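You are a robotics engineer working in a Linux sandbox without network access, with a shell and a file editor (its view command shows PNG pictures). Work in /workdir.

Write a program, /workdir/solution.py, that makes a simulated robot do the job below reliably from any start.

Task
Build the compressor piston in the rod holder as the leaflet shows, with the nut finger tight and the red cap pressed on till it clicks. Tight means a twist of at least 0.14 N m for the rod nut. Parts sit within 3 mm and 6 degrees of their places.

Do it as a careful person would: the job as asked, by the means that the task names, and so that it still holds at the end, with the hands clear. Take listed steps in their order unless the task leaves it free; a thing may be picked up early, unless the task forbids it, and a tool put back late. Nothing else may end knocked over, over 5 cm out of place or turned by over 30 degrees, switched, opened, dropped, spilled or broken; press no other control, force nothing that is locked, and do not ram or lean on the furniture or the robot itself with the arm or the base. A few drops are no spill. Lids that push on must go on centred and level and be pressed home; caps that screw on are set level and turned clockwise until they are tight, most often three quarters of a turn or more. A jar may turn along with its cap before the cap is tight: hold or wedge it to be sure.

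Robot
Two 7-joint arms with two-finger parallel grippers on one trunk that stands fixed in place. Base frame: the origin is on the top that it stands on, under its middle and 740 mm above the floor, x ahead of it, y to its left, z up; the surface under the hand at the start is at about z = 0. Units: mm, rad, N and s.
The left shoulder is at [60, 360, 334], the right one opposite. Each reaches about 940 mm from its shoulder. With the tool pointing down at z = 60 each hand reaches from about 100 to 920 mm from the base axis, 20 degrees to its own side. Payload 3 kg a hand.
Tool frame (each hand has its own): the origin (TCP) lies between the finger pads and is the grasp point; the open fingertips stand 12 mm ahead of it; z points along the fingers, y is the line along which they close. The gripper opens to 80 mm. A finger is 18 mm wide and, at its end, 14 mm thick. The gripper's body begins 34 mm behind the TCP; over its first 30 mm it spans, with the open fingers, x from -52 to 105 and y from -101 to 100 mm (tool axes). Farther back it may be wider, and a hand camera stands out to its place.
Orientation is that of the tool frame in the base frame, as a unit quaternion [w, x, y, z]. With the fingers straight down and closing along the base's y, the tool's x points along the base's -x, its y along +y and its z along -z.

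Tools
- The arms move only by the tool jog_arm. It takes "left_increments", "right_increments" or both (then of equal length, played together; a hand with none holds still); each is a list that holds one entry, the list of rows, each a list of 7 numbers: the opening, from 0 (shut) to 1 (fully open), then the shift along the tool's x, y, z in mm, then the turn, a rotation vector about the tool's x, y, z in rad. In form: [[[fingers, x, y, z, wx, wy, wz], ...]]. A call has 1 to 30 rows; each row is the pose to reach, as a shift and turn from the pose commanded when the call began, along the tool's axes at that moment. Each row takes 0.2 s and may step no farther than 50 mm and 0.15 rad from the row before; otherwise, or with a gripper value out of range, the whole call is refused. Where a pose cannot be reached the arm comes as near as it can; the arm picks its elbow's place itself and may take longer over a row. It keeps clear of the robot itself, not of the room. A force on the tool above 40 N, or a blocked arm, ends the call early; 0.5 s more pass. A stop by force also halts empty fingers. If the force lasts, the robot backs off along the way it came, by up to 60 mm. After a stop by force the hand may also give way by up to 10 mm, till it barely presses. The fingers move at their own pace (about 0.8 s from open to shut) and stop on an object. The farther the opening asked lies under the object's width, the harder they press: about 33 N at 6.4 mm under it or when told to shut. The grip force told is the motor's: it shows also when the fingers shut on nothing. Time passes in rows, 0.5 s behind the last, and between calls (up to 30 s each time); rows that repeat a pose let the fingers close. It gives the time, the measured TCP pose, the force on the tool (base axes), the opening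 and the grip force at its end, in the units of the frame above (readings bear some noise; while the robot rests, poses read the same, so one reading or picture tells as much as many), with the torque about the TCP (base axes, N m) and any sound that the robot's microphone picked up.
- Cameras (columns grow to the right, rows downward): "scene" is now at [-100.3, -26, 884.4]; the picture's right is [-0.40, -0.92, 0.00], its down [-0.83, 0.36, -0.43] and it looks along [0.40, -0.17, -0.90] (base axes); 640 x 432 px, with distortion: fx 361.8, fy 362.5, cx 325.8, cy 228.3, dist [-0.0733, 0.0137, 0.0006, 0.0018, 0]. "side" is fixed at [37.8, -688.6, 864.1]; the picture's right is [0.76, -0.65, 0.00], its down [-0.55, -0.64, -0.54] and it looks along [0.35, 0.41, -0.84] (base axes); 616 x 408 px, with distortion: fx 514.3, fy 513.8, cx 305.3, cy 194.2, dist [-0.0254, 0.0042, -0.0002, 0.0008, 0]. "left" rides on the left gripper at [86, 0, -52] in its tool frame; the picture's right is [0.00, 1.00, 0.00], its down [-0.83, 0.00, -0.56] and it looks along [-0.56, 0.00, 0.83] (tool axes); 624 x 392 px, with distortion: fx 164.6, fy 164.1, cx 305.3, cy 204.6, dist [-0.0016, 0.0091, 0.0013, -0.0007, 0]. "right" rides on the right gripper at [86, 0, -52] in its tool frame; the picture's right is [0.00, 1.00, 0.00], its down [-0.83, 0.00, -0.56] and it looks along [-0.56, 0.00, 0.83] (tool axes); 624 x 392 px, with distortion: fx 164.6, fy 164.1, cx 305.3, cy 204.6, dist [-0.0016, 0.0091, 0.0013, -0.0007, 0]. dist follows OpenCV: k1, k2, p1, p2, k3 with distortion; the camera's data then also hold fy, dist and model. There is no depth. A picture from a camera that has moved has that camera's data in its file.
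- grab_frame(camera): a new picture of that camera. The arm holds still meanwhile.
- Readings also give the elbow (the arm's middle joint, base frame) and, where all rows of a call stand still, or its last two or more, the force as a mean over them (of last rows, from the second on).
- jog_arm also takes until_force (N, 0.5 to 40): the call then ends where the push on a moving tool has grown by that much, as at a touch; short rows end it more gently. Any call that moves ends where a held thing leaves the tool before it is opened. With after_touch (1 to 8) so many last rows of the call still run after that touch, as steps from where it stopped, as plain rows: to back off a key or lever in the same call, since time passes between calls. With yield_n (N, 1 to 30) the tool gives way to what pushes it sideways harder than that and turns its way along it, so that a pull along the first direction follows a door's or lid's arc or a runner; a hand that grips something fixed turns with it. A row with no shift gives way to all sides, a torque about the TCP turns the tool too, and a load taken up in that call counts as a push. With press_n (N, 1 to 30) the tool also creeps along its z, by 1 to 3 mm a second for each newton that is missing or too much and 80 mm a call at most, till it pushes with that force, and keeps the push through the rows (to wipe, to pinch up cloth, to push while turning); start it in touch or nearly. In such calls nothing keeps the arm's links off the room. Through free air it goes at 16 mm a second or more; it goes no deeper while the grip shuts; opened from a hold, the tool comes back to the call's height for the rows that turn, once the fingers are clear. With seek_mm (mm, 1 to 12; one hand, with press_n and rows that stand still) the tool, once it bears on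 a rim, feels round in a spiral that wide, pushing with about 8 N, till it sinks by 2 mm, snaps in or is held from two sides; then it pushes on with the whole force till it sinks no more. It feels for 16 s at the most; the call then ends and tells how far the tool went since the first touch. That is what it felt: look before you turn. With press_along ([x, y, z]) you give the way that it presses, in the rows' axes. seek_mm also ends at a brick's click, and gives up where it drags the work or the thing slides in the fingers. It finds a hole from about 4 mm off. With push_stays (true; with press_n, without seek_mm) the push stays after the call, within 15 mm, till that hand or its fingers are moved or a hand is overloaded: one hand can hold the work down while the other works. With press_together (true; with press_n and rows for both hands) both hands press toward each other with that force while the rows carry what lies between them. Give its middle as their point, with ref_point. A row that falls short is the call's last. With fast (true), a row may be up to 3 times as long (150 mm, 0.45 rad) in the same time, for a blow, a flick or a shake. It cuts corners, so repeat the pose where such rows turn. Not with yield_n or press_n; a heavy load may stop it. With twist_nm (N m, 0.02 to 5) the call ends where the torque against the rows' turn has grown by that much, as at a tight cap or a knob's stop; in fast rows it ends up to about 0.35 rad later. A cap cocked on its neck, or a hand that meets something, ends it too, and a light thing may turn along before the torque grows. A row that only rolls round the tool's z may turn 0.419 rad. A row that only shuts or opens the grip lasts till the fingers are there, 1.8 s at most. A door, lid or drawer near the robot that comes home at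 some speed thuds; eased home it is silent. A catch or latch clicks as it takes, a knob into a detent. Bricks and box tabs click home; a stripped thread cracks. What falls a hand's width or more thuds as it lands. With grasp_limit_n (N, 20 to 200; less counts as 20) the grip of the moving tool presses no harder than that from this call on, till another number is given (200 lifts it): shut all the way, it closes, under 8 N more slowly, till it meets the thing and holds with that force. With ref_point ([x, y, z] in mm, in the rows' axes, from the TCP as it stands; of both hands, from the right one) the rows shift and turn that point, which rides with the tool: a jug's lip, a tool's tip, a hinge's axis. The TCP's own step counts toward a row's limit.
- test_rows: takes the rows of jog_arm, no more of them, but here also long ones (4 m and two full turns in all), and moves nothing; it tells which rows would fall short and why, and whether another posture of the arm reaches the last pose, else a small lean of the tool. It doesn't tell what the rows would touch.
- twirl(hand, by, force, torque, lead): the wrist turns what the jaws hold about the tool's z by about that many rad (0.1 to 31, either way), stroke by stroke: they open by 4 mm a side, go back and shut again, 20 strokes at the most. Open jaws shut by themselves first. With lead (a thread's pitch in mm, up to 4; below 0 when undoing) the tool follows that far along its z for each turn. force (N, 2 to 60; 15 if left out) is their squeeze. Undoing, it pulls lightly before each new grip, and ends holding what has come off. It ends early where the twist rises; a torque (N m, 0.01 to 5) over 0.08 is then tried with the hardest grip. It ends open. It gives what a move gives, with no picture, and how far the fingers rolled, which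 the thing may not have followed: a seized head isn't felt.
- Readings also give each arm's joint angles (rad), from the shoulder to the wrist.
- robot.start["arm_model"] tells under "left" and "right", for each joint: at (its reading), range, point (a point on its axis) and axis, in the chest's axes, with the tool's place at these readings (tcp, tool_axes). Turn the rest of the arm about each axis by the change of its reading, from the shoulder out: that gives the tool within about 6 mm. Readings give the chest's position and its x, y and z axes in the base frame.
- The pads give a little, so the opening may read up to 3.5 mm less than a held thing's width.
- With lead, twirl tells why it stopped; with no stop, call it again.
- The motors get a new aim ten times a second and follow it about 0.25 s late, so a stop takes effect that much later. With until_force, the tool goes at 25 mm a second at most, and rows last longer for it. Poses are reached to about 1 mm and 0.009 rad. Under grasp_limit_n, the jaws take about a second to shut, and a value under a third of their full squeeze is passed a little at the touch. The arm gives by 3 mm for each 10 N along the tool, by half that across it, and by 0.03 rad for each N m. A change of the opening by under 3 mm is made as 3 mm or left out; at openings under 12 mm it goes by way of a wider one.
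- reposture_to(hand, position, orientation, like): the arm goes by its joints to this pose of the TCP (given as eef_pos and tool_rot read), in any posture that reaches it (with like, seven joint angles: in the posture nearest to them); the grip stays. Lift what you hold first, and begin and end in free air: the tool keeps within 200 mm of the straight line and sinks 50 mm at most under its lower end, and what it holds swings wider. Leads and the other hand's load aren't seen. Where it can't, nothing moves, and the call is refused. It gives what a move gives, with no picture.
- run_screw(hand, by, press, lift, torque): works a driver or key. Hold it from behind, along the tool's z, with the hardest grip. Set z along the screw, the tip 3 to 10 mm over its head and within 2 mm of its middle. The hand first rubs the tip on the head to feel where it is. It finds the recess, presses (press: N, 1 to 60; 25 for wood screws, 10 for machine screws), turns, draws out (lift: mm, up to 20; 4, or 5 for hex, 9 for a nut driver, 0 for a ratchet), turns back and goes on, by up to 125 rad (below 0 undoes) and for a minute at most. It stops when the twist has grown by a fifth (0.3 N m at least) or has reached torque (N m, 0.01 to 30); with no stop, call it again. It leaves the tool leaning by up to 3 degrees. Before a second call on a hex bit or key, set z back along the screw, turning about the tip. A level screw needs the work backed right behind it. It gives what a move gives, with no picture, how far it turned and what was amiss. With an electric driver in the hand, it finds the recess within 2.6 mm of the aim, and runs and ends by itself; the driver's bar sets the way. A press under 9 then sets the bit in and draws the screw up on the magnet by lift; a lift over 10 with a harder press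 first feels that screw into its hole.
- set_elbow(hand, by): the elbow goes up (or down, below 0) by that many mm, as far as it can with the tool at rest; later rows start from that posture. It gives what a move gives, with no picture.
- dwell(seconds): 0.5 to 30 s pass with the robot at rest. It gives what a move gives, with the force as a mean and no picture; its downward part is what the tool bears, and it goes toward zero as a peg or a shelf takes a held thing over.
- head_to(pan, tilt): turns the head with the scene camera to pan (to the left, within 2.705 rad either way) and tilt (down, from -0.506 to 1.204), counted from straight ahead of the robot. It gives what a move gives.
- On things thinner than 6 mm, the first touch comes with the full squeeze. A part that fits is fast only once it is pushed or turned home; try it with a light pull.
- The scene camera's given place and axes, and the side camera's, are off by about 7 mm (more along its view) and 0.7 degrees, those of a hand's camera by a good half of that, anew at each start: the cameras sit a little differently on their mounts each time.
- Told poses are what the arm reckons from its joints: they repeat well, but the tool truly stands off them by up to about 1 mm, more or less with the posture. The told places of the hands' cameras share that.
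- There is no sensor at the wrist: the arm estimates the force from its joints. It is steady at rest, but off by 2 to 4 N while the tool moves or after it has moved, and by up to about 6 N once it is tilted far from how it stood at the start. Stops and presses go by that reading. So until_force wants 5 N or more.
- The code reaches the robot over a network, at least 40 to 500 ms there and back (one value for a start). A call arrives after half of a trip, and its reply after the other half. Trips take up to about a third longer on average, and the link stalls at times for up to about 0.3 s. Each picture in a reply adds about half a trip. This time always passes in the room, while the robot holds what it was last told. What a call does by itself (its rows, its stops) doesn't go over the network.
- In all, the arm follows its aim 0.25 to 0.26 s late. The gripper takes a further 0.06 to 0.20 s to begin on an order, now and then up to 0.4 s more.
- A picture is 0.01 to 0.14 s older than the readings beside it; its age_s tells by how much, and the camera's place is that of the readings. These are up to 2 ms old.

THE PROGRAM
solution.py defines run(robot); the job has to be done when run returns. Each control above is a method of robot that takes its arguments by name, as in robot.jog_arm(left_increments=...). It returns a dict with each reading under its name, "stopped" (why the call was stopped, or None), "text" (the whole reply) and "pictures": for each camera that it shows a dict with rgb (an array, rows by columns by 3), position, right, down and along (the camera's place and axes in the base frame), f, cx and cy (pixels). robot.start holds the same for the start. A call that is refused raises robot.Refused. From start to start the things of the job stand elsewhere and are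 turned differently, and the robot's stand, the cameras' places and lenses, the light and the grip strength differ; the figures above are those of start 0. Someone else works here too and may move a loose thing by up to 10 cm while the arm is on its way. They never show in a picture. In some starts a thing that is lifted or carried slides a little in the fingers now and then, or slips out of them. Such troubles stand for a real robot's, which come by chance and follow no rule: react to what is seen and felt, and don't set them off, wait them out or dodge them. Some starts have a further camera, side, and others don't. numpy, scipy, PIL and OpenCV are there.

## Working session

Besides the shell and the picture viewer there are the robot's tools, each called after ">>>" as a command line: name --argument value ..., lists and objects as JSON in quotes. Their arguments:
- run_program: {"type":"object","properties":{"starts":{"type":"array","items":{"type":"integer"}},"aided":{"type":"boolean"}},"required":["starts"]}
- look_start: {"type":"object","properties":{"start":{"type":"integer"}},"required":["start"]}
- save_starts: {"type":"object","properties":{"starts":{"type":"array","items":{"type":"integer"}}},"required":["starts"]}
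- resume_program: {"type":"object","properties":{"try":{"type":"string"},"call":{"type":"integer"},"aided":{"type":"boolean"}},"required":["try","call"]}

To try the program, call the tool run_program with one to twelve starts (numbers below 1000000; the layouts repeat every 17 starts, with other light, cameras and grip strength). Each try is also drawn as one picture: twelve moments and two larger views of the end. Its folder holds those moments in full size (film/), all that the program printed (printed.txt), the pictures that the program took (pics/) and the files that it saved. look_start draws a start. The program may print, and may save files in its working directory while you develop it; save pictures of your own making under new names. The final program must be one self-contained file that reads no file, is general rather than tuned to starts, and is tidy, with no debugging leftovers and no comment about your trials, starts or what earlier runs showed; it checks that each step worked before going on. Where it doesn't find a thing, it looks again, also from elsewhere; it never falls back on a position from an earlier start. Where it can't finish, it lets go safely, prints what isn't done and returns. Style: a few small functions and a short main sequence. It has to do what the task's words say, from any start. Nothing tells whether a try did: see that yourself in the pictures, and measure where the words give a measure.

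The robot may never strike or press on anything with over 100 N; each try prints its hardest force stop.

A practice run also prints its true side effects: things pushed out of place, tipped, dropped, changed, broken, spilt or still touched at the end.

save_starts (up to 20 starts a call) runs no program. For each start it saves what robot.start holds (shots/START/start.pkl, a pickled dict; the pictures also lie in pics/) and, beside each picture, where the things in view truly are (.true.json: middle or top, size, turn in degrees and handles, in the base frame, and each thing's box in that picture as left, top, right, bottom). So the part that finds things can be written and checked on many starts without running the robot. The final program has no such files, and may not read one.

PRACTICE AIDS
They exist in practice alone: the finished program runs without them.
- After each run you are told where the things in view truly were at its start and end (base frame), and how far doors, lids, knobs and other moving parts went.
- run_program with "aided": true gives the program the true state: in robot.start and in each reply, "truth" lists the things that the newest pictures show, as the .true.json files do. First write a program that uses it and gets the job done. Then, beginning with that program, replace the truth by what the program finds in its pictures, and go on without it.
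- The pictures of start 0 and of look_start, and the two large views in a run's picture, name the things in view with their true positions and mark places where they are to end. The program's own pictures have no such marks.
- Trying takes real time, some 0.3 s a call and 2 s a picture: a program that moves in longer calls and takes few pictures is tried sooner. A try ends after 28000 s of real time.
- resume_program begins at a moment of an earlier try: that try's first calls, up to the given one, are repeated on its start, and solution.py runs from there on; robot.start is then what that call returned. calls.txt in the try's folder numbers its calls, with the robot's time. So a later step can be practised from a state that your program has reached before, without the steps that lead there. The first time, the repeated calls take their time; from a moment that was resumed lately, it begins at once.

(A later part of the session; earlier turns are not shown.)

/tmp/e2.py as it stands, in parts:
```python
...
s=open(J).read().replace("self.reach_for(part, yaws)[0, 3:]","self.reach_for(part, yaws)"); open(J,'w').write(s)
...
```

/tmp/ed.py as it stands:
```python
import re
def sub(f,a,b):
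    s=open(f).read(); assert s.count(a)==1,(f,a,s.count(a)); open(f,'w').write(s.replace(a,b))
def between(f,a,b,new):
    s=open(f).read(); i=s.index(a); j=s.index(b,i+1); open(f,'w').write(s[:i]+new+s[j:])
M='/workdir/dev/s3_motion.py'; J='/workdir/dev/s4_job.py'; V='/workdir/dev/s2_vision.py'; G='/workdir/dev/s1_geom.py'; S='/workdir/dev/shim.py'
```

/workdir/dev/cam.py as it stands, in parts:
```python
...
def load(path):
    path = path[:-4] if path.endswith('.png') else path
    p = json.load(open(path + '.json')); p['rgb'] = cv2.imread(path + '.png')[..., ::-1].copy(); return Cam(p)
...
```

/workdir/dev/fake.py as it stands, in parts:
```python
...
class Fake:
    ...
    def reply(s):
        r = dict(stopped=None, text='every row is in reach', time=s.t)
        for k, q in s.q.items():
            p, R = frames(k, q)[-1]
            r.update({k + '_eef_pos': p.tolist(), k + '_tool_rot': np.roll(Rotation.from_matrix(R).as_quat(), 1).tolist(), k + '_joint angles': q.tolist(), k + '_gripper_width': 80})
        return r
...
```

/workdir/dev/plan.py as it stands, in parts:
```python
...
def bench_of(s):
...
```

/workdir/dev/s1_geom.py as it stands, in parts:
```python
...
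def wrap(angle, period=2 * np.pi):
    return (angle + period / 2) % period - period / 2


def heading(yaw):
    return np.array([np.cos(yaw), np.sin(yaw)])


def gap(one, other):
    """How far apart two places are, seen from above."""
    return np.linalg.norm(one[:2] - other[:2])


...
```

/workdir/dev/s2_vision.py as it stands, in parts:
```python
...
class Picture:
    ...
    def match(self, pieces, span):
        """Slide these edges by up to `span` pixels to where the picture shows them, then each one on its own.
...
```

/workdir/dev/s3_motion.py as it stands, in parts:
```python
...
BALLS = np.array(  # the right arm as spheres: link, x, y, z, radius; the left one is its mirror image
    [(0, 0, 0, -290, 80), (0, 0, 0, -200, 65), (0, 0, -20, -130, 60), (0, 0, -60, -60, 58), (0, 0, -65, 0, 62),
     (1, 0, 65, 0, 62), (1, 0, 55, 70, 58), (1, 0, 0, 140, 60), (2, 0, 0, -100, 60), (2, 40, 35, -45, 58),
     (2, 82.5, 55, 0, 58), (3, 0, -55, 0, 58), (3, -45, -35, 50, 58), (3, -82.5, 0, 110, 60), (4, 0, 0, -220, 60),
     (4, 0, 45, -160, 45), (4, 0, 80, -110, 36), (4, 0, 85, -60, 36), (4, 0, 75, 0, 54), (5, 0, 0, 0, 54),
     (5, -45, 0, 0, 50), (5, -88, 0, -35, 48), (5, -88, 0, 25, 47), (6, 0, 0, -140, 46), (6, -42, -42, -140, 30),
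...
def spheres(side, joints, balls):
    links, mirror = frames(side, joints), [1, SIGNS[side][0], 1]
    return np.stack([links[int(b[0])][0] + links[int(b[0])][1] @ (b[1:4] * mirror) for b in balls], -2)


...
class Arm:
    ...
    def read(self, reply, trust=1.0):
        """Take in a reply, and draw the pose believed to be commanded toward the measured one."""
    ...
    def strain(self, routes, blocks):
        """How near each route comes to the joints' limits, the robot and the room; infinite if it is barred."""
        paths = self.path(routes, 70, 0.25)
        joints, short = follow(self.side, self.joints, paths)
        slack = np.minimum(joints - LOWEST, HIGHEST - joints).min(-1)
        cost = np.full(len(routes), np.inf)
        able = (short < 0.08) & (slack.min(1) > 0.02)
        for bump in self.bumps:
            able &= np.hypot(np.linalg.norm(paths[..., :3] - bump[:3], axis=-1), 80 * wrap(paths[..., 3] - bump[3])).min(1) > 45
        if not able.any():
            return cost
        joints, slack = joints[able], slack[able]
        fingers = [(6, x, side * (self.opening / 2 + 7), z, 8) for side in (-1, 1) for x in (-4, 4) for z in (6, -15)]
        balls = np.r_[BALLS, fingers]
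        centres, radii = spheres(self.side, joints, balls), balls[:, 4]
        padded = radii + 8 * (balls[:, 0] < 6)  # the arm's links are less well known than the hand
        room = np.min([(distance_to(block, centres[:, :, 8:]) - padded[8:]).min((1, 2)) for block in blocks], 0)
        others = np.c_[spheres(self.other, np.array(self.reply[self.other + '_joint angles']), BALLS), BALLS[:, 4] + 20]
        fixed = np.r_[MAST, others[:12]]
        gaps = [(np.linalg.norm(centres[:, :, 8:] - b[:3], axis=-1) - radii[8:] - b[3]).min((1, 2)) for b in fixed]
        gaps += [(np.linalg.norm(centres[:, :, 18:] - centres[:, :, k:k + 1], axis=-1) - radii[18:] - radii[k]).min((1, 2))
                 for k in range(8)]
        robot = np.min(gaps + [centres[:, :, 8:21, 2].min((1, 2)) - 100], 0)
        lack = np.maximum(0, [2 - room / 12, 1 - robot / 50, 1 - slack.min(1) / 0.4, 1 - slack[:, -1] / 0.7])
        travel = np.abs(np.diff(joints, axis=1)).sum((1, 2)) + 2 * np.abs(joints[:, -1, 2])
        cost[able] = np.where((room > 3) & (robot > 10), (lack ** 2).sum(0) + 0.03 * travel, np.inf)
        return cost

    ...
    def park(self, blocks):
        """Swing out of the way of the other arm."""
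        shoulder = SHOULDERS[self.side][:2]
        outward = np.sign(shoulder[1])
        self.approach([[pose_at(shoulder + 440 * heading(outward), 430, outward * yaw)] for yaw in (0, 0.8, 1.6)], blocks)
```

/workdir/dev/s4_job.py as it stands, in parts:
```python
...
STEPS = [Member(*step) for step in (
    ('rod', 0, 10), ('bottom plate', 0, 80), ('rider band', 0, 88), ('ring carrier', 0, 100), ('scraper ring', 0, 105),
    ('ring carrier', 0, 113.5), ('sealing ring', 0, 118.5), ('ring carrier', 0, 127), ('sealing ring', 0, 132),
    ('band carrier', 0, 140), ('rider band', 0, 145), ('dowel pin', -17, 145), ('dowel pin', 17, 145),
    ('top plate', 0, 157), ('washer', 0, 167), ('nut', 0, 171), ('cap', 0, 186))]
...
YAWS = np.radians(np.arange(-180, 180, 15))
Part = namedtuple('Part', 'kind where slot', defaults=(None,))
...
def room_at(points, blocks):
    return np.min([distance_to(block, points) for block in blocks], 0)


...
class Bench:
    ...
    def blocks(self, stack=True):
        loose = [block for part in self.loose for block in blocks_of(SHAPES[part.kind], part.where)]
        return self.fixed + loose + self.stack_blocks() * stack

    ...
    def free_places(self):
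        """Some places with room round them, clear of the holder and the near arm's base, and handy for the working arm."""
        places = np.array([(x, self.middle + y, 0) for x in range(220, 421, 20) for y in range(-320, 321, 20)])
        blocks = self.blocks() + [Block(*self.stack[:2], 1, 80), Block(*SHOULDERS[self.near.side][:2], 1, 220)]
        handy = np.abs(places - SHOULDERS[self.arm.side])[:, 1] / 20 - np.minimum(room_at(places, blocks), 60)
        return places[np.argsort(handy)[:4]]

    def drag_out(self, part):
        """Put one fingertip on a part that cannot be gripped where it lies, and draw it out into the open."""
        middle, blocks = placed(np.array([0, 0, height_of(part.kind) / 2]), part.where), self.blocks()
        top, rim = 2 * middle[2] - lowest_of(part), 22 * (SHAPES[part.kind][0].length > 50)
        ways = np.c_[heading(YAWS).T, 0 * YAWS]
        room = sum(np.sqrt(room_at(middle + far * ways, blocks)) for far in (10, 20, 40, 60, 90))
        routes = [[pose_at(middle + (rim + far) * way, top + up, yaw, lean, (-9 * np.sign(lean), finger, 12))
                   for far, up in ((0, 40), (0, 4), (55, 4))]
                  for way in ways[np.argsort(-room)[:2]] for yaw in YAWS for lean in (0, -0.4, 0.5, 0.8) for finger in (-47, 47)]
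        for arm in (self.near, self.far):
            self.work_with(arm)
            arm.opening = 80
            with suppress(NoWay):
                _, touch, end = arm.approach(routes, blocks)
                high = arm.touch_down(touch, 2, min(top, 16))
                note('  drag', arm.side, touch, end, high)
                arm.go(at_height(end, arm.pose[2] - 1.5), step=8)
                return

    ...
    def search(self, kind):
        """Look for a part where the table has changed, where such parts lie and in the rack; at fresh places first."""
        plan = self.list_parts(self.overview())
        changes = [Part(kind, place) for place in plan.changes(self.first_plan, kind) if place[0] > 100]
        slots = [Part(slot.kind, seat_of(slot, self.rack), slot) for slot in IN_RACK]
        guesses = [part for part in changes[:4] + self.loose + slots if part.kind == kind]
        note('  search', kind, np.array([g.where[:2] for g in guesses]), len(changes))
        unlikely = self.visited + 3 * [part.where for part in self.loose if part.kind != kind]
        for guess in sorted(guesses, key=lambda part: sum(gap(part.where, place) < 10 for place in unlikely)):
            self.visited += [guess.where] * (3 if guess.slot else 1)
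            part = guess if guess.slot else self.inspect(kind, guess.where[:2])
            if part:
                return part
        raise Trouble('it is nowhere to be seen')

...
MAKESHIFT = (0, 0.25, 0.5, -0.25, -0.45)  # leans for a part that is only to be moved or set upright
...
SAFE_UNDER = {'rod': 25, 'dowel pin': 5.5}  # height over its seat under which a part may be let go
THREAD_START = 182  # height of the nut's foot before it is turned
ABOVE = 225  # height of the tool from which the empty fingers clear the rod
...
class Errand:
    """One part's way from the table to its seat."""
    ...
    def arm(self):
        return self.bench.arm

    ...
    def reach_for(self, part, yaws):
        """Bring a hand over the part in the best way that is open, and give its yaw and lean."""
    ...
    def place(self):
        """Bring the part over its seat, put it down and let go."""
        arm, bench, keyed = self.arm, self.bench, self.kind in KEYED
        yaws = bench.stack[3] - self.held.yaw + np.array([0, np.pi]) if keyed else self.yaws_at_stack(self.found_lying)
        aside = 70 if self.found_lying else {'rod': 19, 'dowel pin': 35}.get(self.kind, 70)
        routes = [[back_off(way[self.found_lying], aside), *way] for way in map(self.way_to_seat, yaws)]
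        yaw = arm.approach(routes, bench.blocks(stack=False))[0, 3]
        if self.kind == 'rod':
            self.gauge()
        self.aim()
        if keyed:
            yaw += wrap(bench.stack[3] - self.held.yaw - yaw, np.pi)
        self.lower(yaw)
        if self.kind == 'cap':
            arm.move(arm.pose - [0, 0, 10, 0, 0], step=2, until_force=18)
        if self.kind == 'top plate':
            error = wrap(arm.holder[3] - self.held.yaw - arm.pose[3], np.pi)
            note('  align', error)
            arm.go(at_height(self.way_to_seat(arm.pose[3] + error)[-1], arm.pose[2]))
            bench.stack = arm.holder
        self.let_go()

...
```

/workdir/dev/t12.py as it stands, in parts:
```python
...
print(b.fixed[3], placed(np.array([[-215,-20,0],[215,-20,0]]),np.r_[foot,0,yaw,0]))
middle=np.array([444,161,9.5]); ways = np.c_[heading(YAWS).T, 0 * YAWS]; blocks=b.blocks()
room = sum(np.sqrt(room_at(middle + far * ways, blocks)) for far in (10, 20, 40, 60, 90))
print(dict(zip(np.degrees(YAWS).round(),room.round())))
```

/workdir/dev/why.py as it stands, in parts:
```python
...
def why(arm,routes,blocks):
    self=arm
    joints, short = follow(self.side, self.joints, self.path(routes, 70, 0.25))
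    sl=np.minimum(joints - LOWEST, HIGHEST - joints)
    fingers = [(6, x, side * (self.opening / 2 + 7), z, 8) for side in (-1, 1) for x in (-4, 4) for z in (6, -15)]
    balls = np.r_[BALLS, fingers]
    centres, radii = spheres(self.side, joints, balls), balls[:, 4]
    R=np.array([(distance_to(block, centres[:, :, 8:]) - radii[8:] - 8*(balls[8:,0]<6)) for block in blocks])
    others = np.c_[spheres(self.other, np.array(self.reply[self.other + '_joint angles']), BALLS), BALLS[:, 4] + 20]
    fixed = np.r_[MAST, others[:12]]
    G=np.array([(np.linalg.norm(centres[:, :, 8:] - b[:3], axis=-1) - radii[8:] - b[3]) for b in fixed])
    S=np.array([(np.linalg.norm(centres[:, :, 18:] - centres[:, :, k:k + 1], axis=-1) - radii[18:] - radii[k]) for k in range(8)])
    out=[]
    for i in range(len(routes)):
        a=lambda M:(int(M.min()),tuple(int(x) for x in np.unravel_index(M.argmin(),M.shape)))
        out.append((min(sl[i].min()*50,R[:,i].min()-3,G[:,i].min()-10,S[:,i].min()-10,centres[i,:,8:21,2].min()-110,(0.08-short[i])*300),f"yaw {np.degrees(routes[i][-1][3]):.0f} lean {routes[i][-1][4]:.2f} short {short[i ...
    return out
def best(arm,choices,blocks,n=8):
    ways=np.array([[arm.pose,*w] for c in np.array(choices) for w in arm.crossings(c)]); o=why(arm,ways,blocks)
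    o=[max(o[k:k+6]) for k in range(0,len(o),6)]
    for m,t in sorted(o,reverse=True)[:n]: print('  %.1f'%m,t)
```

```bash
cd /workdir; cat > dev/t15.py <<'EOF'
import pickle,glob,sys,re
for d in [x for a in sys.argv[1:] for x in sorted(glob.glob('runs/'+a+'*'))]:
    L=open(d+'/log.txt').read(); out=[]; step=''
    for l in L.split('\n'):
        if l.startswith('STEP'): step=l[5:9]
        if l.startswith('  align'): out.append('['+l.strip()+']')
        m=re.match(r'(\d+) PIC .*aim',l)
        if m and step in ('ride','dowe','top ','wash','nut ','cap '):
            T=pickle.load(open(d+'/p%03d.pkl'%int(m.group(1)),'rb'))['truth'] or []
            b=[t for t in T if t['name']=='band carrier' and t['centre'][2]>140]
            if b: out.append('%s:%d'%(step,(b[0]['yaw']+90+90)%180-90))
    print(d[5:],*out)
EOF
python dev/t15.py 039 037 030 032
```

```text
039_start119 ride:1 dowe:1 dowe:1 top :1 [align -0.02] wash:1 nut :1 cap :-1
039_start120 ride:-2 dowe:-2 dowe:-2 top :-3 [align 0.05] wash:-3 nut :-3 cap :-4
039_start121 ride:2 dowe:2 dowe:2 top :2 [align -0.08] wash:3 nut :3 cap :0
039_start122 ride:0 dowe:0 dowe:0 dowe:0 dowe:0 dowe:0 dowe:0 dowe:0 dowe:0 dowe:0 dowe:0 dowe:0 dowe:0 dowe:0 dowe:0 dowe:0 dowe:0 dowe:0 dowe:0 dowe:0 dowe:0 dowe:0 dowe:0 dowe:0 dowe:0 dowe:0 dowe:0 dowe:0 dowe:0 dowe:-1 dowe:-1 dowe:-1 dowe:-1 dowe:-1 dowe:-1 dowe:-1 dowe:-1 dowe:-1 dowe:-1 dowe:-1 dowe:-1 dowe:-1 dowe:-1 dowe:-1 dowe:-1 dowe:-1 dowe:-1 dowe:-1 top :0 [align 0.04] wash:0 nut :0 cap :-1
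039_start123 ride:0 dowe:0 dowe:0 top :-1 [align 0.01] wash:-1 nut :-1 cap :-1
039_start124 ride:-1 dowe:-1 dowe:-1 top :-1 [align 0.01] wash:-1 nut :-1 cap :-1
039_start125 ride:-2 dowe:-2 dowe:-2 top :-2 [align 0.04] wash:-2 nut :-2 cap :-5
039_start126
037_start111 ride:-1 dowe:-1 dowe:-1 dowe:-1 dowe:-1 dowe:-1 dowe:-1 dowe:-1 dowe:-1 dowe:-1 dowe:-1 dowe:-1 dowe:-1 dowe:-1 dowe:-1 dowe:-1 dowe:-1 dowe:-1 dowe:-1 dowe:-1 dowe:-1 dowe:-1 dowe:-1 dowe:-1 dowe:-1 dowe:-1 dowe:-1 dowe:-1 dowe:-1 dowe:-1 dowe:-1 dowe:-1 dowe:-1 dowe:-1 dowe:-1 dowe:-1 dowe:-1 dowe:-1 dowe:-1 dowe:-1 dowe:-1 dowe:-1 dowe:-1 dowe:-1 dowe:-1 dowe:-1 dowe:-1 dowe:-1 dowe:-1 dowe:-1 dowe:-1 dowe:-1 dowe:-1 top :-1 [align 0.05] wash:-1 nut :-1 nut :-1 nut :-1 nut :-1 nut :-1 nut :-1 nut :-1 nut :-1 nut :-1 nut :-1 nut :-1 nut :-1 nut :-1 nut :-1 nut :-1 nut :-1 nut :-1 nut :-1 nut :-1 nut :-1 nut :-1 nut :-1 nut :-1 nut :-1 nut :-1 nut :-1 nut :-1 nut :-1 nut :-1 nut :-1 nut :-1 nut :-1 nut :-1 nut :-1 nut :-1 nut :-1 nut :-1 nut :-1 nut :-1 nut :-1 nut :-1 nut :-1 nut :-1 nut :-1 nut :-1 nut :-1 nut :-1 nut :-1 nut :-1 nut :-1 nut :-1 nut :-1 nut :-1 nut :-1 nut :-1 nut :-1 nut :-1 nut :-1 nut :-1 nut :-1 nut :-1 nut :-1 nut :-1 nut :-1 nut :-1 nut :-1 nut :-1 nut :-1 nut :-1
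037_start112 ride:1 ride:1 ride:1 ride:1 ride:1 ride:1 ride:1 dowe:1 dowe:-3 dowe:-3 dowe:-3 dowe:-3 dowe:-3 dowe:-3 dowe:-3 dowe:-3 dowe:-3 dowe:-3 dowe:-3 dowe:-3 dowe:-3 dowe:-3 dowe:-3 dowe:-3 dowe:-3 dowe:-3 dowe:-3 dowe:-3 dowe:-3 dowe:-3 dowe:-3 dowe:-3 dowe:-3 dowe:-3 dowe:-3 dowe:-3 dowe:-3 dowe:-3 dowe:-3 dowe:-3 dowe:-3 dowe:-3 dowe:-3 dowe:-3 dowe:-3 dowe:-3 dowe:-3 dowe:-3 dowe:-3 dowe:-3 dowe:-3 dowe:-3 dowe:-3 dowe:-3 dowe:-3 dowe:-3 dowe:-3 dowe:-3 dowe:-3 dowe:-3 dowe:-3 dowe:-3 dowe:-3 dowe:-3 dowe:-3 dowe:-3 dowe:-3 dowe:-3 dowe:-3 dowe:-3 dowe:-3 dowe:-3 dowe:-3
037_start113 ride:0 dowe:0 dowe:0 dowe:0 dowe:0 dowe:0 dowe:0 dowe:0 dowe:0 dowe:0 dowe:0 dowe:0 dowe:0 dowe:0 dowe:0 dowe:0 dowe:-2 dowe:-2 dowe:-2 dowe:-2 dowe:-2 dowe:-2 dowe:-2 dowe:-2 dowe:-2 dowe:-2 dowe:-2 dowe:-2 dowe:-2 dowe:-2 dowe:-2 dowe:-2 dowe:-2 dowe:-2 dowe:-2 top :-2 [align 0.07] wash:-2 wash:-2 wash:-2 wash:-2 nut :-2 nut :-2 nut :-2 nut :-2 nut :-2 nut :-2 nut :-2 cap :-3 cap :-3 cap :-3 cap :-3 cap :-3 cap :-3 cap :-3 cap :-3 cap :-3 cap :-3 cap :-3 cap :-3 cap :-3 cap :-3 cap :-3 cap :-3 cap :-3 cap :-3 cap :-3
037_start114 ride:0 dowe:0 dowe:1 top :1 [align 0.02] wash:1 nut :1 cap :0 cap :0 cap :0 cap :0 cap :0 cap :0 cap :0
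030_start101 ride:0 dowe:0 dowe:0 top :1 [align 0.0] wash:1 nut :0 cap :0
030_start60 ride:-1 dowe:-1 dowe:-1 top :-1 top :-1 top :-1 top :-1 top :-1 top :-1 top :-1 top :-1 top :-1 top :-1 top :-1 top :-1 top :-1 top :-1 top :-1 top :-1 top :-1 top :-1 top :-1 top :-1 top :-1 top :-1 top :-1 top :-1 top :-1 top :-1 top :-1 top :-1 top :-1 top :-1 top :-1 top :-1 top :-1 top :-1 top :-1 top :-1 top :-1 top :-1 top :-1 top :-1 top :-1 top :-1 top :-1 top :-1 top :-1 top :-1 top :-1 top :-1 top :-1 top :-1 top :-1 top :-1 top :-1 top :-1 top :-1 top :-1 top :-1 top :-1 top :-1 top :-1 top :-1 top :-1 top :-1 top :-1 top :-1 top :-1 top :-1 top :-1 top :-1 top :-1 top :-1 top :-1
030_start71 ride:-1 dowe:-1 dowe:-1 top :-1 [align 0.01] wash:-1 nut :-1 cap :-4
030_start85
030_start86 ride:0 dowe:1 dowe:0 top :1 [align 0.0] wash:1 nut :1 cap :-2
030_start88 ride:-1 dowe:-1 dowe:-1 top :-1 [align -0.05] wash:-1
030_start90 ride:-2 dowe:-1 dowe:-2 top :-2 [align 0.08] wash:-2 nut :-2 cap :-1
030_start92 ride:0 dowe:0 dowe:0 dowe:0 dowe:0 dowe:-1 top :0 [align 0.02] wash:0 nut :0 nut :0 nut :0 nut :0 cap :0
030_start93 ride:2 dowe:2 dowe:2 dowe:2 dowe:2 dowe:3 dowe:3 dowe:3 dowe:3 dowe:3 dowe:3 dowe:3 top :3 [align -0.02] wash:3 nut :3 cap :4
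030_start94
030_start97 ride:1 dowe:1 dowe:0 top :1 top :1 top :1 top :1 [align 0.0] wash:0 nut :0 cap :0
030_start99 ride:1 ride:1 ride:1 ride:1 dowe:1 dowe:0 dowe:0 dowe:0 dowe:0 dowe:0 dowe:0 dowe:0 dowe:0 dowe:0 dowe:0 dowe:0 dowe:0 dowe:0 dowe:0 dowe:0 dowe:0 dowe:0 dowe:0 dowe:0 dowe:0 dowe:0 dowe:0 dowe:0 dowe:0 dowe:-1 dowe:-1 dowe:-1
032_start102
032_start104
032_start105
032_start106
032_start107
032_start108
```

```bash
cd /workdir; python - <<'EOF'
exec(open('/tmp/ed.py').read())
sub(M,'''        able = (short < 0.08) & (slack.min(1) > 0.02)
        for bump in self.bumps:
            able &= np.hypot(np.linalg.norm(paths[..., :3] - bump[:3], axis=-1), 80 * wrap(paths[..., 3] - bump[3])).min(1) > 45
''','''        bumps = np.zeros(len(routes))
        for bump in self.bumps:
            apart = np.concatenate([paths[..., :3] - bump[:3], wrap(paths[..., 3:] - bump[3:]) * [80, 300]], -1)
            bumps += np.linalg.norm(apart, axis=-1).min(1) < 45
        able = (short < 0.08) & (slack.min(1) > 0.05) & (bumps < 2)
''')
sub(M,"(lack ** 2).sum(0) + 0.03 * travel, np.inf)","(lack ** 2).sum(0) + 0.03 * travel + 2 * bumps[able], np.inf)")
sub(M,'''        others = np.c_[spheres(self.other, np.array(self.reply[self.other + '_joint angles']), BALLS), BALLS[:, 4] + 20]
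''','''        others = np.c_[spheres(self.other, np.array(self.reply[self.other + '_joint angles']), BALLS), BALLS[:, 4]]
''')
sub(J,'''THREAD_START = 182''','''AHEAD = 0.025  # the dowelled plates are set this far round, since tightening the nut drags them back
THREAD_START = 182''')
sub(J,'''            yaw += wrap(bench.stack[3] - self.held.yaw - yaw, np.pi)
''','''            yaw += wrap(bench.stack[3] + AHEAD * (self.kind == 'band carrier') - self.held.yaw - yaw, np.pi)
''')
sub(J,"error = wrap(arm.holder[3] - self.held.yaw","error = wrap(arm.holder[3] + AHEAD - self.held.yaw")
sub(J,'''        unlikely = self.visited + 3 * [part.where for part in self.loose if part.kind != kind]
        for guess in sorted(guesses, key=lambda part: sum(gap(part.where, place) < 10 for place in unlikely)):''','''        unlikely = self.visited + [part.where for part in slots + 3 * self.loose if part.slot or part.kind != kind]
        for guess in sorted(guesses, key=lambda part: sum(gap(part.where, place) < 12 for place in unlikely)):''')
EOF
grep -n "unlikely" -B6 -A6 dev/s4_job.py | head -40
```

```text
171-        """Look for a part where the table has changed, where such parts lie and in the rack; at fresh places first."""
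172-        plan = self.list_parts(self.overview())
173-        changes = [Part(kind, place) for place in plan.changes(self.first_plan, kind) if place[0] > 100]
174-        slots = [Part(slot.kind, seat_of(slot, self.rack), slot) for slot in IN_RACK]
175-        guesses = [part for part in changes[:4] + self.loose + slots if part.kind == kind]
176-        note('  search', kind, np.array([g.where[:2] for g in guesses]), len(changes))
177:        unlikely = self.visited + [part.where for part in slots + 3 * self.loose if part.slot or part.kind != kind]
178:        for guess in sorted(guesses, key=lambda part: sum(gap(part.where, place) < 12 for place in unlikely)):
179-            self.visited += [guess.where] * (3 if guess.slot else 1)
180-            part = guess if guess.slot else self.inspect(kind, guess.where[:2])
181-            if part:
182-                return part
183-        raise Trouble('it is nowhere to be seen')
184-
```

```bash
cd /workdir; python - <<'EOF'
exec(open('/tmp/ed.py').read())
sub(J,'''        unlikely = self.visited + [part.where for part in slots + 3 * self.loose if part.slot or part.kind != kind]
        for guess in sorted(guesses, key=lambda part: sum(gap(part.where, place) < 12 for place in unlikely)):''','''        unlikely = self.visited + 3 * [part.where for part in self.loose if part.kind != kind]
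        for guess in sorted(guesses, key=lambda part: sum(gap(part.where, place) < 10 for place in unlikely)):''')
sub('dev/why.py',"BALLS[:, 4] + 20]","BALLS[:, 4]]")
EOF
cat > dev/t16.py <<'EOF'
from why import *
b=bench_of(7); b.built=STEPS[:3]; Arm.look=lambda self:None
b.far.park(b.blocks())
part=next(p for p in b.loose if gap(p.where,np.array([169,271]))<5); b.loose=[p for p in b.loose if p is not part and p.kind not in ('rod','bottom plate')]
e=Errand(b,STEPS[3])
print(e.reach_for(part,YAWS), b.arm.side, b.arm.joints.round(2))
b.near.bumps=[np.r_[170,270,40,y,l] for y in (-1.3,-0.8,-0.3) for l in (0.72,0.9)]*2
print(e.reach_for(part,YAWS), b.arm.side, e.hold, b.arm.joints.round(2))
EOF
(dev/py dev/t16.py; dev/py dev/plan.py 0 1 2 3 4 5 6 7)  > /tmp/a.txt 2>&1 & dev/py dev/plan.py 8 9 10 11 12 13 14 15 16; wait; cat /tmp/a.txt
```

```text
8 cal 1.2 1.3 2.4 0.2 1.0 0.2 1.5 0.4 1.4 0.2 0.4 0.2 2.2 2.2 0.3 1.7 1.2 ? homes 1
9 cal 1.2 1.4 (F0.00 1.5) 1.7 0.1 1.3 0.2 1.6 0.3 1.3 0.1 0.3 0.2 2.0 2.1 0.5 1.7 2.1 1.2 homes 3
10 cal 1.2 1.4 0.6 0.1 0.7 0.1 1.1 1.3 0.7 0.1 0.5 0.2 2.1 2.1 0.6 1.8 0.9 ? homes 1
11 cal 1.2 1.3 1.6 0.2 0.2 0.2 0.7 0.4 1.1 0.2 0.3 0.3 2.0 2.1 0.5 1.7 1.2 0.2 homes 2
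12 cal 1.2 1.3 F3.5 0.2 0.5 0.2 1.4 0.2 1.3 0.1 0.5 0.2 2.3 2.4 0.4 1.7 1.0 3.0 homes 4
13 cal 1.2 1.3 0.5 0.2 1.0 0.2 1.6 0.2 1.2 0.9 0.8 0.2 2.2 2.3 0.6 1.7 1.1 ? homes 1
14 cal 0.8 1.1 0.7 0.5 0.2 1.0 0.4 0.4 1.5 1.6 0.3 0.8 1.9 2.0 0.3 1.7 F1.8 ? homes 7
15 cal 1.2 1.3 1.2 0.1 0.4 0.2 2.5 0.4 1.0 0.2 0.8 0.3 2.1 2.1 0.5 1.8 0.9 ? homes 1
16 cal 1.2 1.3 0.4 0.1 1.8 0.2 0.6 0.2 ? 0.2 0.3 0.2 2.0 2.1 0.3 1.7 1.4 0.2 homes 0
[-1.04719755  0.82      ] left [ 0.41  0.09  0.41  2.95 -0.24  0.93  0.01]
  drag left [116.16876703 230.41880836  32.31668533  -0.78539816   0.8       ] [ 63.04284659 216.18376088  32.31668533  -0.78539816   0.8       ] -12.00000000310763
Traceback (most recent call last):
  File "/workdir/dev/t16.py", line 8, in <module>
    print(e.reach_for(part,YAWS), b.arm.side, e.hold, b.arm.joints.round(2))
          ~~~~~~~~~~~^^^^^^^^^^^
  File "<string>", line 329, in reach_for
fake.Trouble: neither hand could take it where it lay
0 cal 0.8 1.1 0.7 0.4 0.2 1.3 0.2 1.4 0.2 1.6 0.4 1.4 1.9 2.0 0.3 1.7 F1.7 2.8 homes 5
1 cal 1.2 1.3 F2.2 0.2 0.6 0.2 0.5 0.3 0.7 0.1 0.3 0.1 1.9 2.1 0.4 1.7 1.2 ? homes 4
2 cal 1.2 1.3 0.4 0.2 1.3 0.2 0.5 0.3 1.4 0.3 0.4 0.4 1.9 2.0 0.2 1.7 1.1 ? homes 1
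3 cal 1.2 1.4 0.4 0.2 1.7 0.2 1.7 0.7 0.5 0.7 0.5 2.1 2.0 2.1 0.7 1.8 3.0 ? homes 2
4 cal 1.2 1.3 0.5 0.2 1.7 0.2 0.6 0.8 0.9 0.1 0.2 0.2 2.0 2.1 0.4 1.7 1.1 ? homes 1
5 cal 0.8 1.1 0.9 0.6 0.3 0.3 0.5 1.7 1.0 1.5 0.9 0.6 1.9 2.0 0.3 1.7 2.9 2.4 homes 6
6 cal 1.2 1.3 0.8 0.1 1.1 0.2 0.3 0.2 1.4 0.1 0.3 0.1 2.5 2.3 0.3 1.8 1.1 ? homes 0
7 cal 1.2 1.3 0.6 0.1 2.7 0.2 1.3 0.5 1.3 0.1 0.2 0.2 2.1 2.5 0.2 1.8 1.0 2.7 homes 3
```

```bash
cd /workdir; for r in runs/039* runs/030* runs/037*; do python - "$r" <<'EOF'
import sys,re
step='';out={}
for l in open(sys.argv[1]+'/log.txt'):
    if l.startswith('STEP'): step=l[5:].strip()
    m=re.match(r'(\d+) jog_arm (.) (\S+) .* p (\[.*?\]) .* q (\[[^\]]*\])',l)
    if m:
        q=eval(m.group(5))
        if q[3]>2.965 and q[3]>out.get(step,(0,))[0]: out[step]=(q[3],q[5],m.group(4),m.group(3).split('/')[-2:], 'body' in l)
print(sys.argv[1][5:],out)
EOF
done; cat > dev/t16.py <<'EOF'
from why import *
b=bench_of(7); b.built=STEPS[:3]; Arm.look=lambda self:None
b.far.park(b.blocks())
part=next(p for p in b.loose if gap(p.where,np.array([169,271]))<5); b.loose=[p for p in b.loose if p is not part and p.kind not in ('rod','bottom plate')]
e=Errand(b,STEPS[3])
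b.near.bumps=[np.r_[170,270,40,y,l] for y in (-1.3,-0.8,-0.3) for l in (0.72,0.9)]*2
ap=Arm.approach
def approach(self,choices,blocks,penalties=0.0):
    print(self.side,len(choices)); 
    if 20<len(choices)<300 and self.side=='right': best(self,choices,blocks,5)
    return ap(self,choices,blocks,penalties)
Arm.approach=approach
b.drag_out=lambda p:None
print(e.reach_for(part,YAWS), b.arm.side, e.hold, b.arm.joints.round(2))
EOF
dev/py dev/t16.py 2>&1 | head -30
```

```text
039_start119 {'': (2.97, 0.3, '[315.6, -168.5, 108.3]', ['approach', 'go'], False), 'sealing ring 0 118.5': (2.98, 0.83, '[180.4, -260.2, 58.8]', ['pick', 'go'], False), 'sealing ring 0 132': (2.98, 0.83, '[213.4, -359.8, 58.5]', ['pick', 'go'], False)}
039_start120 {'': (2.99, 0.34, '[323.8, 201.7, 107.8]', ['approach', 'go'], False), 'bottom plate 0 80': (3.01, 0.77, '[250.2, 248.1, 68.6]', ['pick', 'go'], False)}
039_start121 {'': (3.01, 0.3, '[318.5, 194.3, 108.3]', ['approach', 'go'], False)}
039_start122 {'': (3.01, 0.36, '[320.0, 212.7, 107.8]', ['approach', 'go'], False), 'top plate 0 157': (2.98, 0.77, '[360.0, 220.0, 218.8]', ['lower', 'go'], False)}
039_start123 {'': (3.01, 0.3, '[322.1, 199.6, 107.7]', ['approach', 'go'], False)}
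039_start124 {'': (2.97, 0.3, '[319.1, -173.1, 108.2]', ['approach', 'go'], False)}
039_start125 {'': (2.99, 0.34, '[320.1, 198.2, 108.6]', ['approach', 'go'], False)}
039_start126 {'': (3.01, 0.58, '[388.0, 234.6, 255.2]', ['leave', 'go'], False), 'ring carrier 0 100': (3.02, 0.72, '[258.7, 477.8, 106.3]', ['approach', 'go'], False), 'ring carrier 0 113.5': (3.0, 0.7, '[290.8, 311.8, 104.4]', ['approach', 'go'], False), 'ring carrier 0 127': (3.0, 0.7, '[290.7, 313.5, 104.3]', ['approach', 'go'], False)}
030_start101 {'': (3.0, 0.3, '[324.4, 195.7, 108.6]', ['approach', 'go'], False), 'ring carrier 0 100': (2.97, 0.82, '[225.5, 243.0, 62.5]', ['approach', 'go'], False)}
030_start60 {'': (3.0, 0.38, '[315.8, 202.8, 108.3]', ['approach', 'go'], False), 'ring carrier 0 113.5': (2.98, 0.85, '[210.9, 394.5, 63.7]', ['approach', 'go'], False)}
030_start71 {'': (3.02, 0.33, '[316.3, 204.6, 108.2]', ['approach', 'go'], False)}
030_start85 {'': (2.99, 0.3, '[315.6, -174.2, 108.1]', ['approach', 'go'], False)}
030_start86 {'': (3.0, 0.38, '[315.6, 209.1, 108.5]', ['approach', 'go'], False), 'bottom plate 0 80': (3.0, 0.78, '[250.9, 248.3, 67.0]', ['approach', 'go'], False)}
030_start88 {'': (2.99, 0.35, '[320.0, 199.9, 108.2]', ['approach', 'go'], False), 'ring carrier 0 100': (2.98, 0.77, '[277.0, 308.9, 63.8]', ['approach', 'go'], False), 'top plate 0 157': (2.99, 1.03, '[352.0, 291.3, 231.7]', ['approach', 'go'], False)}
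030_start90 {}
030_start92 {'': (3.02, 0.3, '[320.1, 200.9, 107.6]', ['approach', 'go'], False)}
030_start93 {'': (2.99, 0.3, '[325.2, 194.4, 108.2]', ['approach', 'go'], False), 'bottom plate 0 80': (2.98, 0.79, '[255.4, 239.0, 68.6]', ['approach', 'go'], False), 'ring carrier 0 127': (2.99, 0.91, '[125.3, 469.1, 62.4]', ['pick', 'go'], False)}
030_start94 {'': (2.99, 0.35, '[324.0, 206.5, 108.2]', ['approach', 'go'], False), 'ring carrier 0 113.5': (2.98, 0.84, '[212.4, 395.1, 62.4]', ['approach', 'go'], False)}
030_start97 {'': (3.01, 0.33, '[319.2, 204.7, 108.8]', ['approach', 'go'], False), 'ring carrier 0 113.5': (3.0, 0.85, '[170.1, 261.9, 64.2]', ['pick', 'go'], False)}
030_start99 {'sealing ring 0 132': (2.98, 0.82, '[191.5, -260.3, 59.3]', ['pick', 'go'], False)}
037_start111 {'': (3.0, 0.36, '[317.5, 206.4, 108.1]', ['approach', 'go'], False), 'ring carrier 0 113.5': (2.98, 0.85, '[210.9, 396.2, 63.7]', ['approach', 'go'], False), 'dowel pin 17 145': (3.0, 0.04, '[359.6, 343.2, 53.5]', ['approach', 'go'], False)}
037_start112 {'': (3.0, 0.3, '[319.9, 191.7, 108.8]', ['approach', 'go'], False)}
037_start113 {'': (3.01, 0.33, '[323.8, 212.4, 107.8]', ['approach', 'go'], False), 'nut 0 171': (3.0, 0.63, '[324.2, 155.2, 254.8]', ['deliver', '_dropping_pick'], False)}
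037_start114 {'': (3.01, 0.3, '[319.0, 197.2, 107.3]', ['approach', 'go'], False), 'bottom plate 0 80': (3.0, 0.7, '[283.8, 281.9, 104.7]', ['approach', 'go'], False), 'sealing ring 0 118.5': (3.0, 0.75, '[123.3, 132.8, 107.9]', ['approach', 'go'], False)}
left 72
left 3
right 72
  -5.3 yaw -45 lean 0.90 short 0.02 slack 0.72 j7 room (0, (0, 15, 40)) fixed (4, (17, 30, 20)) self (269, (4, 0, 10)) low 134 n 35
  -9.5 yaw 270 lean 0.90 short 0.08 slack -0.16 j5 room (1, (16, 34, 19)) fixed (0, (17, 28, 21)) self (254, (6, 22, 0)) low 134 n 35
  -10.2 yaw -75 lean 0.82 short 0.02 slack 0.55 j5 room (-7, (0, 14, 40)) fixed (0, (17, 29, 20)) self (269, (4, 0, 10)) low 146 n 35
  -10.6 yaw -60 lean 0.90 short 0.02 slack 0.62 j7 room (0, (0, 15, 40)) fixed (0, (17, 28, 44)) self (269, (4, 0, 10)) low 134 n 35
  -11.3 yaw -75 lean 0.90 short 0.03 slack 0.49 j5 room (-8, (0, 14, 40)) fixed (4, (17, 29, 20)) self (269, (4, 0, 10)) low 134 n 35
right 120
  -10.2 yaw 135 lean -0.45 short 0.01 slack 0.83 j6 room (23, (24, 31, 20)) fixed (0, (17, 27, 19)) self (309, (4, 0, 10)) low 185 n 32
  -11.1 yaw 150 lean -0.45 short 0.01 slack 0.84 j4 room (23, (14, 31, 42)) fixed (-1, (17, 27, 19)) self (309, (4, 0, 10)) low 185 n 32
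  -11.2 yaw 165 lean -0.45 short 0.01 slack 0.84 j4 room (23, (14, 31, 44)) fixed (-1, (17, 27, 19)) self (309, (4, 0, 10)) low 185 n 32
  -11.9 yaw 120 lean -0.45 short 0.01 slack 0.66 j6 room (12, (16, 31, 20)) fixed (-1, (17, 27, 17)) self (309, (4, 0, 10)) low 185 n 32
  -15.1 yaw 180 lean -0.45 short 0.01 slack 0.84 j4 room (24, (14, 31, 44)) fixed (-5, (17, 29, 10)) self (309, (4, 0, 10)) low 185 n 32
right 3
left 120
Traceback (most recent call last):
  File "/workdir/dev/t16.py", line 14, in <module>
    print(e.reach_for(part,YAWS), b.arm.side, e.hold, b.arm.joints.round(2))
          ~~~~~~~~~~~^^^^^^^^^^^
  File "<string>", line 329, in reach_for
fake.Trouble: neither hand could take it where it lay
```

```bash
cd /workdir; python - <<'EOF'
exec(open('/tmp/ed.py').read())
sub(M,"(slack.min(1) > 0.05)","(slack.min(1) > 0.02)")
sub(M,'''        lack = np.maximum(0, [2 - room / 12, 1 - robot / 50, 1 - slack.min(1) / 0.4, 1 - slack[:, -1] / 0.7])
''','''        least = slack.min(1)
        lack = np.maximum(0, [2 - room / 12, 1 - robot / 50, 1 - least / 0.4, 1.5 - least / 0.05, 1 - slack[:, -1] / 0.7])
''')
sub(J,'''        ways = np.c_[heading(YAWS).T, 0 * YAWS]
        room = sum(np.sqrt(room_at(middle + far * ways, blocks)) for far in (10, 20, 40, 60, 90))
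''','''        ways = np.c_[heading(YAWS[::2]).T, 0 * YAWS[::2]]
        room = sum(np.sqrt(room_at(middle + far * ways, blocks)) for far in (10, 20, 40, 60, 90))
        room -= np.linalg.norm(middle + 55 * ways - self.free_places()[0], axis=1) / 10
''')
sub(J,"for way in ways[np.argsort(-room)[:2]]","for way in ways[np.argsort(-room)[:3]]")
EOF
cat > dev/t10.py <<'EOF'
"""which places round the stack can be got at"""
from plan import *
import time
def probe(layout,nb,kind,where):
    b=bench_of(layout); b.built=STEPS[:nb]; Arm.look=lambda self:None
    b.loose=[p for p in b.loose if p.kind in ('top plate','nut','cap','washer') and gap(p.where,where)>60]
    b.far.park(b.blocks())
    e=Errand(b,next(s for s in STEPS if s.kind==kind)); t=time.time()
    try:
        yaw,lean=e.reach_for(Part(kind,where),YAWS); return '%s %s y%.0f l%.2f a%d %ds'%('F' if b.arm is b.far else 'N','M' if e.hold.leans is MAKESHIFT else 'D',np.degrees(wrap(yaw)),lean,e.hold.point[1],time.time()-t)
    except Trouble: return 'no grasp %ds'%(time.time()-t)
C=[(10,12,'dowel pin',np.r_[401.56,235.64,2.9,0.94,1.57]),(11,12,'dowel pin',np.r_[535.8,255.26,12.08,3.34,1.57]),(12,15,'nut',np.r_[413,225,0,0.3,0]),(9,15,'nut',np.r_[438.15,163.18,9.5,5.97,1.57])]
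C+=[(12,15,'nut',np.r_[x,y,0,0.3,0]) for x,y in ((402,220),(318,220),(360,286),(360,154),(402,250),(402,190))]
if __name__=='__main__':
    for c in C[int(sys.argv[1])::2]: print(c[:3],c[3][:2],probe(*c),flush=True)
EOF
dev/py dev/t10.py 0 > /tmp/a.txt & dev/py dev/t10.py 1; wait; cat /tmp/a.txt; dev/lg 039_start122 "held thing left" | head -40
```

```text
  drag left [5.00442367e+02 2.92880123e+02 3.38414277e+01 5.23598776e-01
 5.00000000e-01] [452.81096937 320.38012295  33.84142767   0.52359878   0.5       ] -14.500000000009287
(11, 12, 'dowel pin') [535.8  255.26] no grasp 11s
(9, 15, 'nut') [438.15 163.18] F M y-3 l0.00 a0 1s
  drag right [276.12784967 241.4753082   30.81668533   4.1887902    0.8       ] [221.12784967 241.4753082   30.81668533   4.1887902    0.8       ] -11.000266179204374
(12, 15, 'nut') [318. 220.] no grasp 35s
(12, 15, 'nut') [360. 154.] N D y-90 l0.85 a0 2s
(12, 15, 'nut') [402. 190.] no grasp 42s
  drag left [3.97669591e+02 2.89880700e+02 2.46322924e+01 2.61799388e-01
 8.00000000e-01] [3.70169591e+02 3.37512097e+02 2.46322924e+01 2.61799388e-01
 8.00000000e-01] -4.999999999987395
(10, 12, 'dowel pin') [401.56 235.64] no grasp 10s
  drag left [454.87215033 203.5246918   30.81668533   1.04719755   0.8       ] [482.37215033 251.156089    30.81668533   1.04719755   0.8       ] -10.999999999962569
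(12, 15, 'nut') [413. 225.] no grasp 17s
  drag left [443.87215033 198.5246918   30.81668533   1.04719755   0.8       ] [471.37215033 246.156089    30.81668533   1.04719755   0.8       ] -10.99999999995282
(12, 15, 'nut') [402. 220.] no grasp 17s
(12, 15, 'nut') [360. 286.] N D y90 l0.85 a0 2s
  drag left [446.7934175  264.42274538  30.81668533   1.83259571   0.8       ] [494.42481471 291.92274538  30.81668533   1.83259571   0.8       ] -10.999961004720916
(12, 15, 'nut') [402. 250.] no grasp 17s
TROUBLE the arm stopped: the held thing left the tool
  search dowel pin [[600.0, 348.0], [478.0, 202.0], [448.0, 514.0], [480.0, 514.0], [554.71, 295.63], [554.37, 295.61], [543.11, 267.81]] 6
  inspect dowel pin [600.0, 348.0] [612.23, 354.7, 6.21, 2.71, 1.31] 0.4 6.71
  drag left [561.49, 337.17, 32.86, -1.05, 0.5] [561.49, 392.17, 32.86, -1.05, 0.5] -7.46
TROUBLE neither hand could take it where it lay
  search dowel pin [[600.0, 350.0], [478.0, 202.0], [394.0, 240.0], [378.0, 278.0], [554.71, 295.63], [554.37, 295.61], [543.11, 267.81]] 8
  inspect dowel pin [478.0, 202.0] [481.0, 191.59, 2.9, 1.73, 1.57] 0.5 14.25
  grasp right Hold(leans=(0, 0.25, 0.5, -0.25, -0.45), point=(-6.1, 0, 9.1), height=10.6, opening=25.8, width=None) [1.73, -0.25, 1.32]
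  width 4.5
  search dowel pin [[604.0, 352.0], [418.0, -98.0], [394.0, 242.0], [552.0, 270.0], [554.71, 295.63], [554.37, 295.61], [543.11, 267.81]] 7
  inspect dowel pin [418.0, -98.0] [408.41, -99.54, 2.9, -0.0, 1.57] 0.46 11.66
  grasp left Hold(leans=(1.57,), point=(-12, 0, 9.5), height=10.6, opening=20, width=4.9) [-0.0, -0.0, 1.57]
  width 13.2
TROUBLE it is not between the fingers
  search dowel pin [[598.0, 348.0], [420.0, -98.0], [448.0, 512.0], [480.0, 516.0], [554.71, 295.63], [554.37, 295.61], [543.11, 267.81]] 8
  inspect dowel pin [448.0, 512.0] [444.52, 493.56, 7.1, 0.82, 1.57] 0.26 -2.32
  inspect dowel pin [480.0, 516.0] [471.74, 486.52, 1.92, 0.92, 0.96] 0.14 -11.23
  spot dowel pin [554.42, 296.12, 10.0, -1.95, 0.0] 0.51 0.57
  grasp left Hold(leans=(0, -0.25), point=(-3.5, 0, 9), height=16.5, opening=20, width=4.9) [-1.31, 0.0, 0.0]
  spot dowel pin [554.42, 296.12, 10.0, -1.95, 0.0] 0.43 0.01
  width 5.0
  goal [-0.04, 0.15, 0.0, 0.03, 0.0] 0.55
  lower [0.0, 0.0, 0.0, 0.0, 0.0] [1.02, 0.15, -0.3] F
  pat 1.2 F
STEP dowel pin 17 145
  search dowel pin [[600.0, 350.0], [550.0, 268.0], [420.0, -100.0], [394.0, 242.0], [554.42, 296.12], [543.21, 268.29]] 10
  inspect dowel pin [550.0, 268.0] [538.77, 271.25, 0.12, 5.77, 0.31] 0.34 3.03
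  inspect dowel pin [394.0, 242.0] [412.95, 248.48, 2.31, 3.13, 1.15] 0.22 -5.35
  spot dowel pin [543.36, 268.67, 10.0, -1.96, 0.0] 0.49 0.41
  grasp left Hold(leans=(0, -0.25), point=(-3.5, 0, 9), height=16.5, opening=20, width=4.9) [1.05, 0.0, 0.0]
  spot dowel pin [543.17, 268.37, 10.0, -1.96, 0.0] 0.48 0.36
  width 0.0
TROUBLE it is not between the fingers
  search dowel pin [[602.0, 352.0], [418.0, -98.0], [550.0, 268.0], [562.0, 296.0], [554.49, 296.16], [543.17, 268.37]] 7
  inspect dowel pin [602.0, 352.0] [612.7, 355.15, 8.2, 2.75, 1.57] 0.36 4.08
  inspect dowel pin [418.0, -98.0] [409.15, -99.58, 2.9, -0.02, 1.57] 0.5 14.49
  grasp left Hold(leans=(1.57,), point=(-12, 0, 9.5), height=10.6, opening=20, width=4.9) [-0.02, -0.0, 1.57]
  width 4.5
  goal [-0.02, 0.92, 0.0, -0.04, 0.0] 0.6
  lower [0.0, 0.0, 0.0, 0.0, 0.0] [0.07, -0.65, -0.21] F
```

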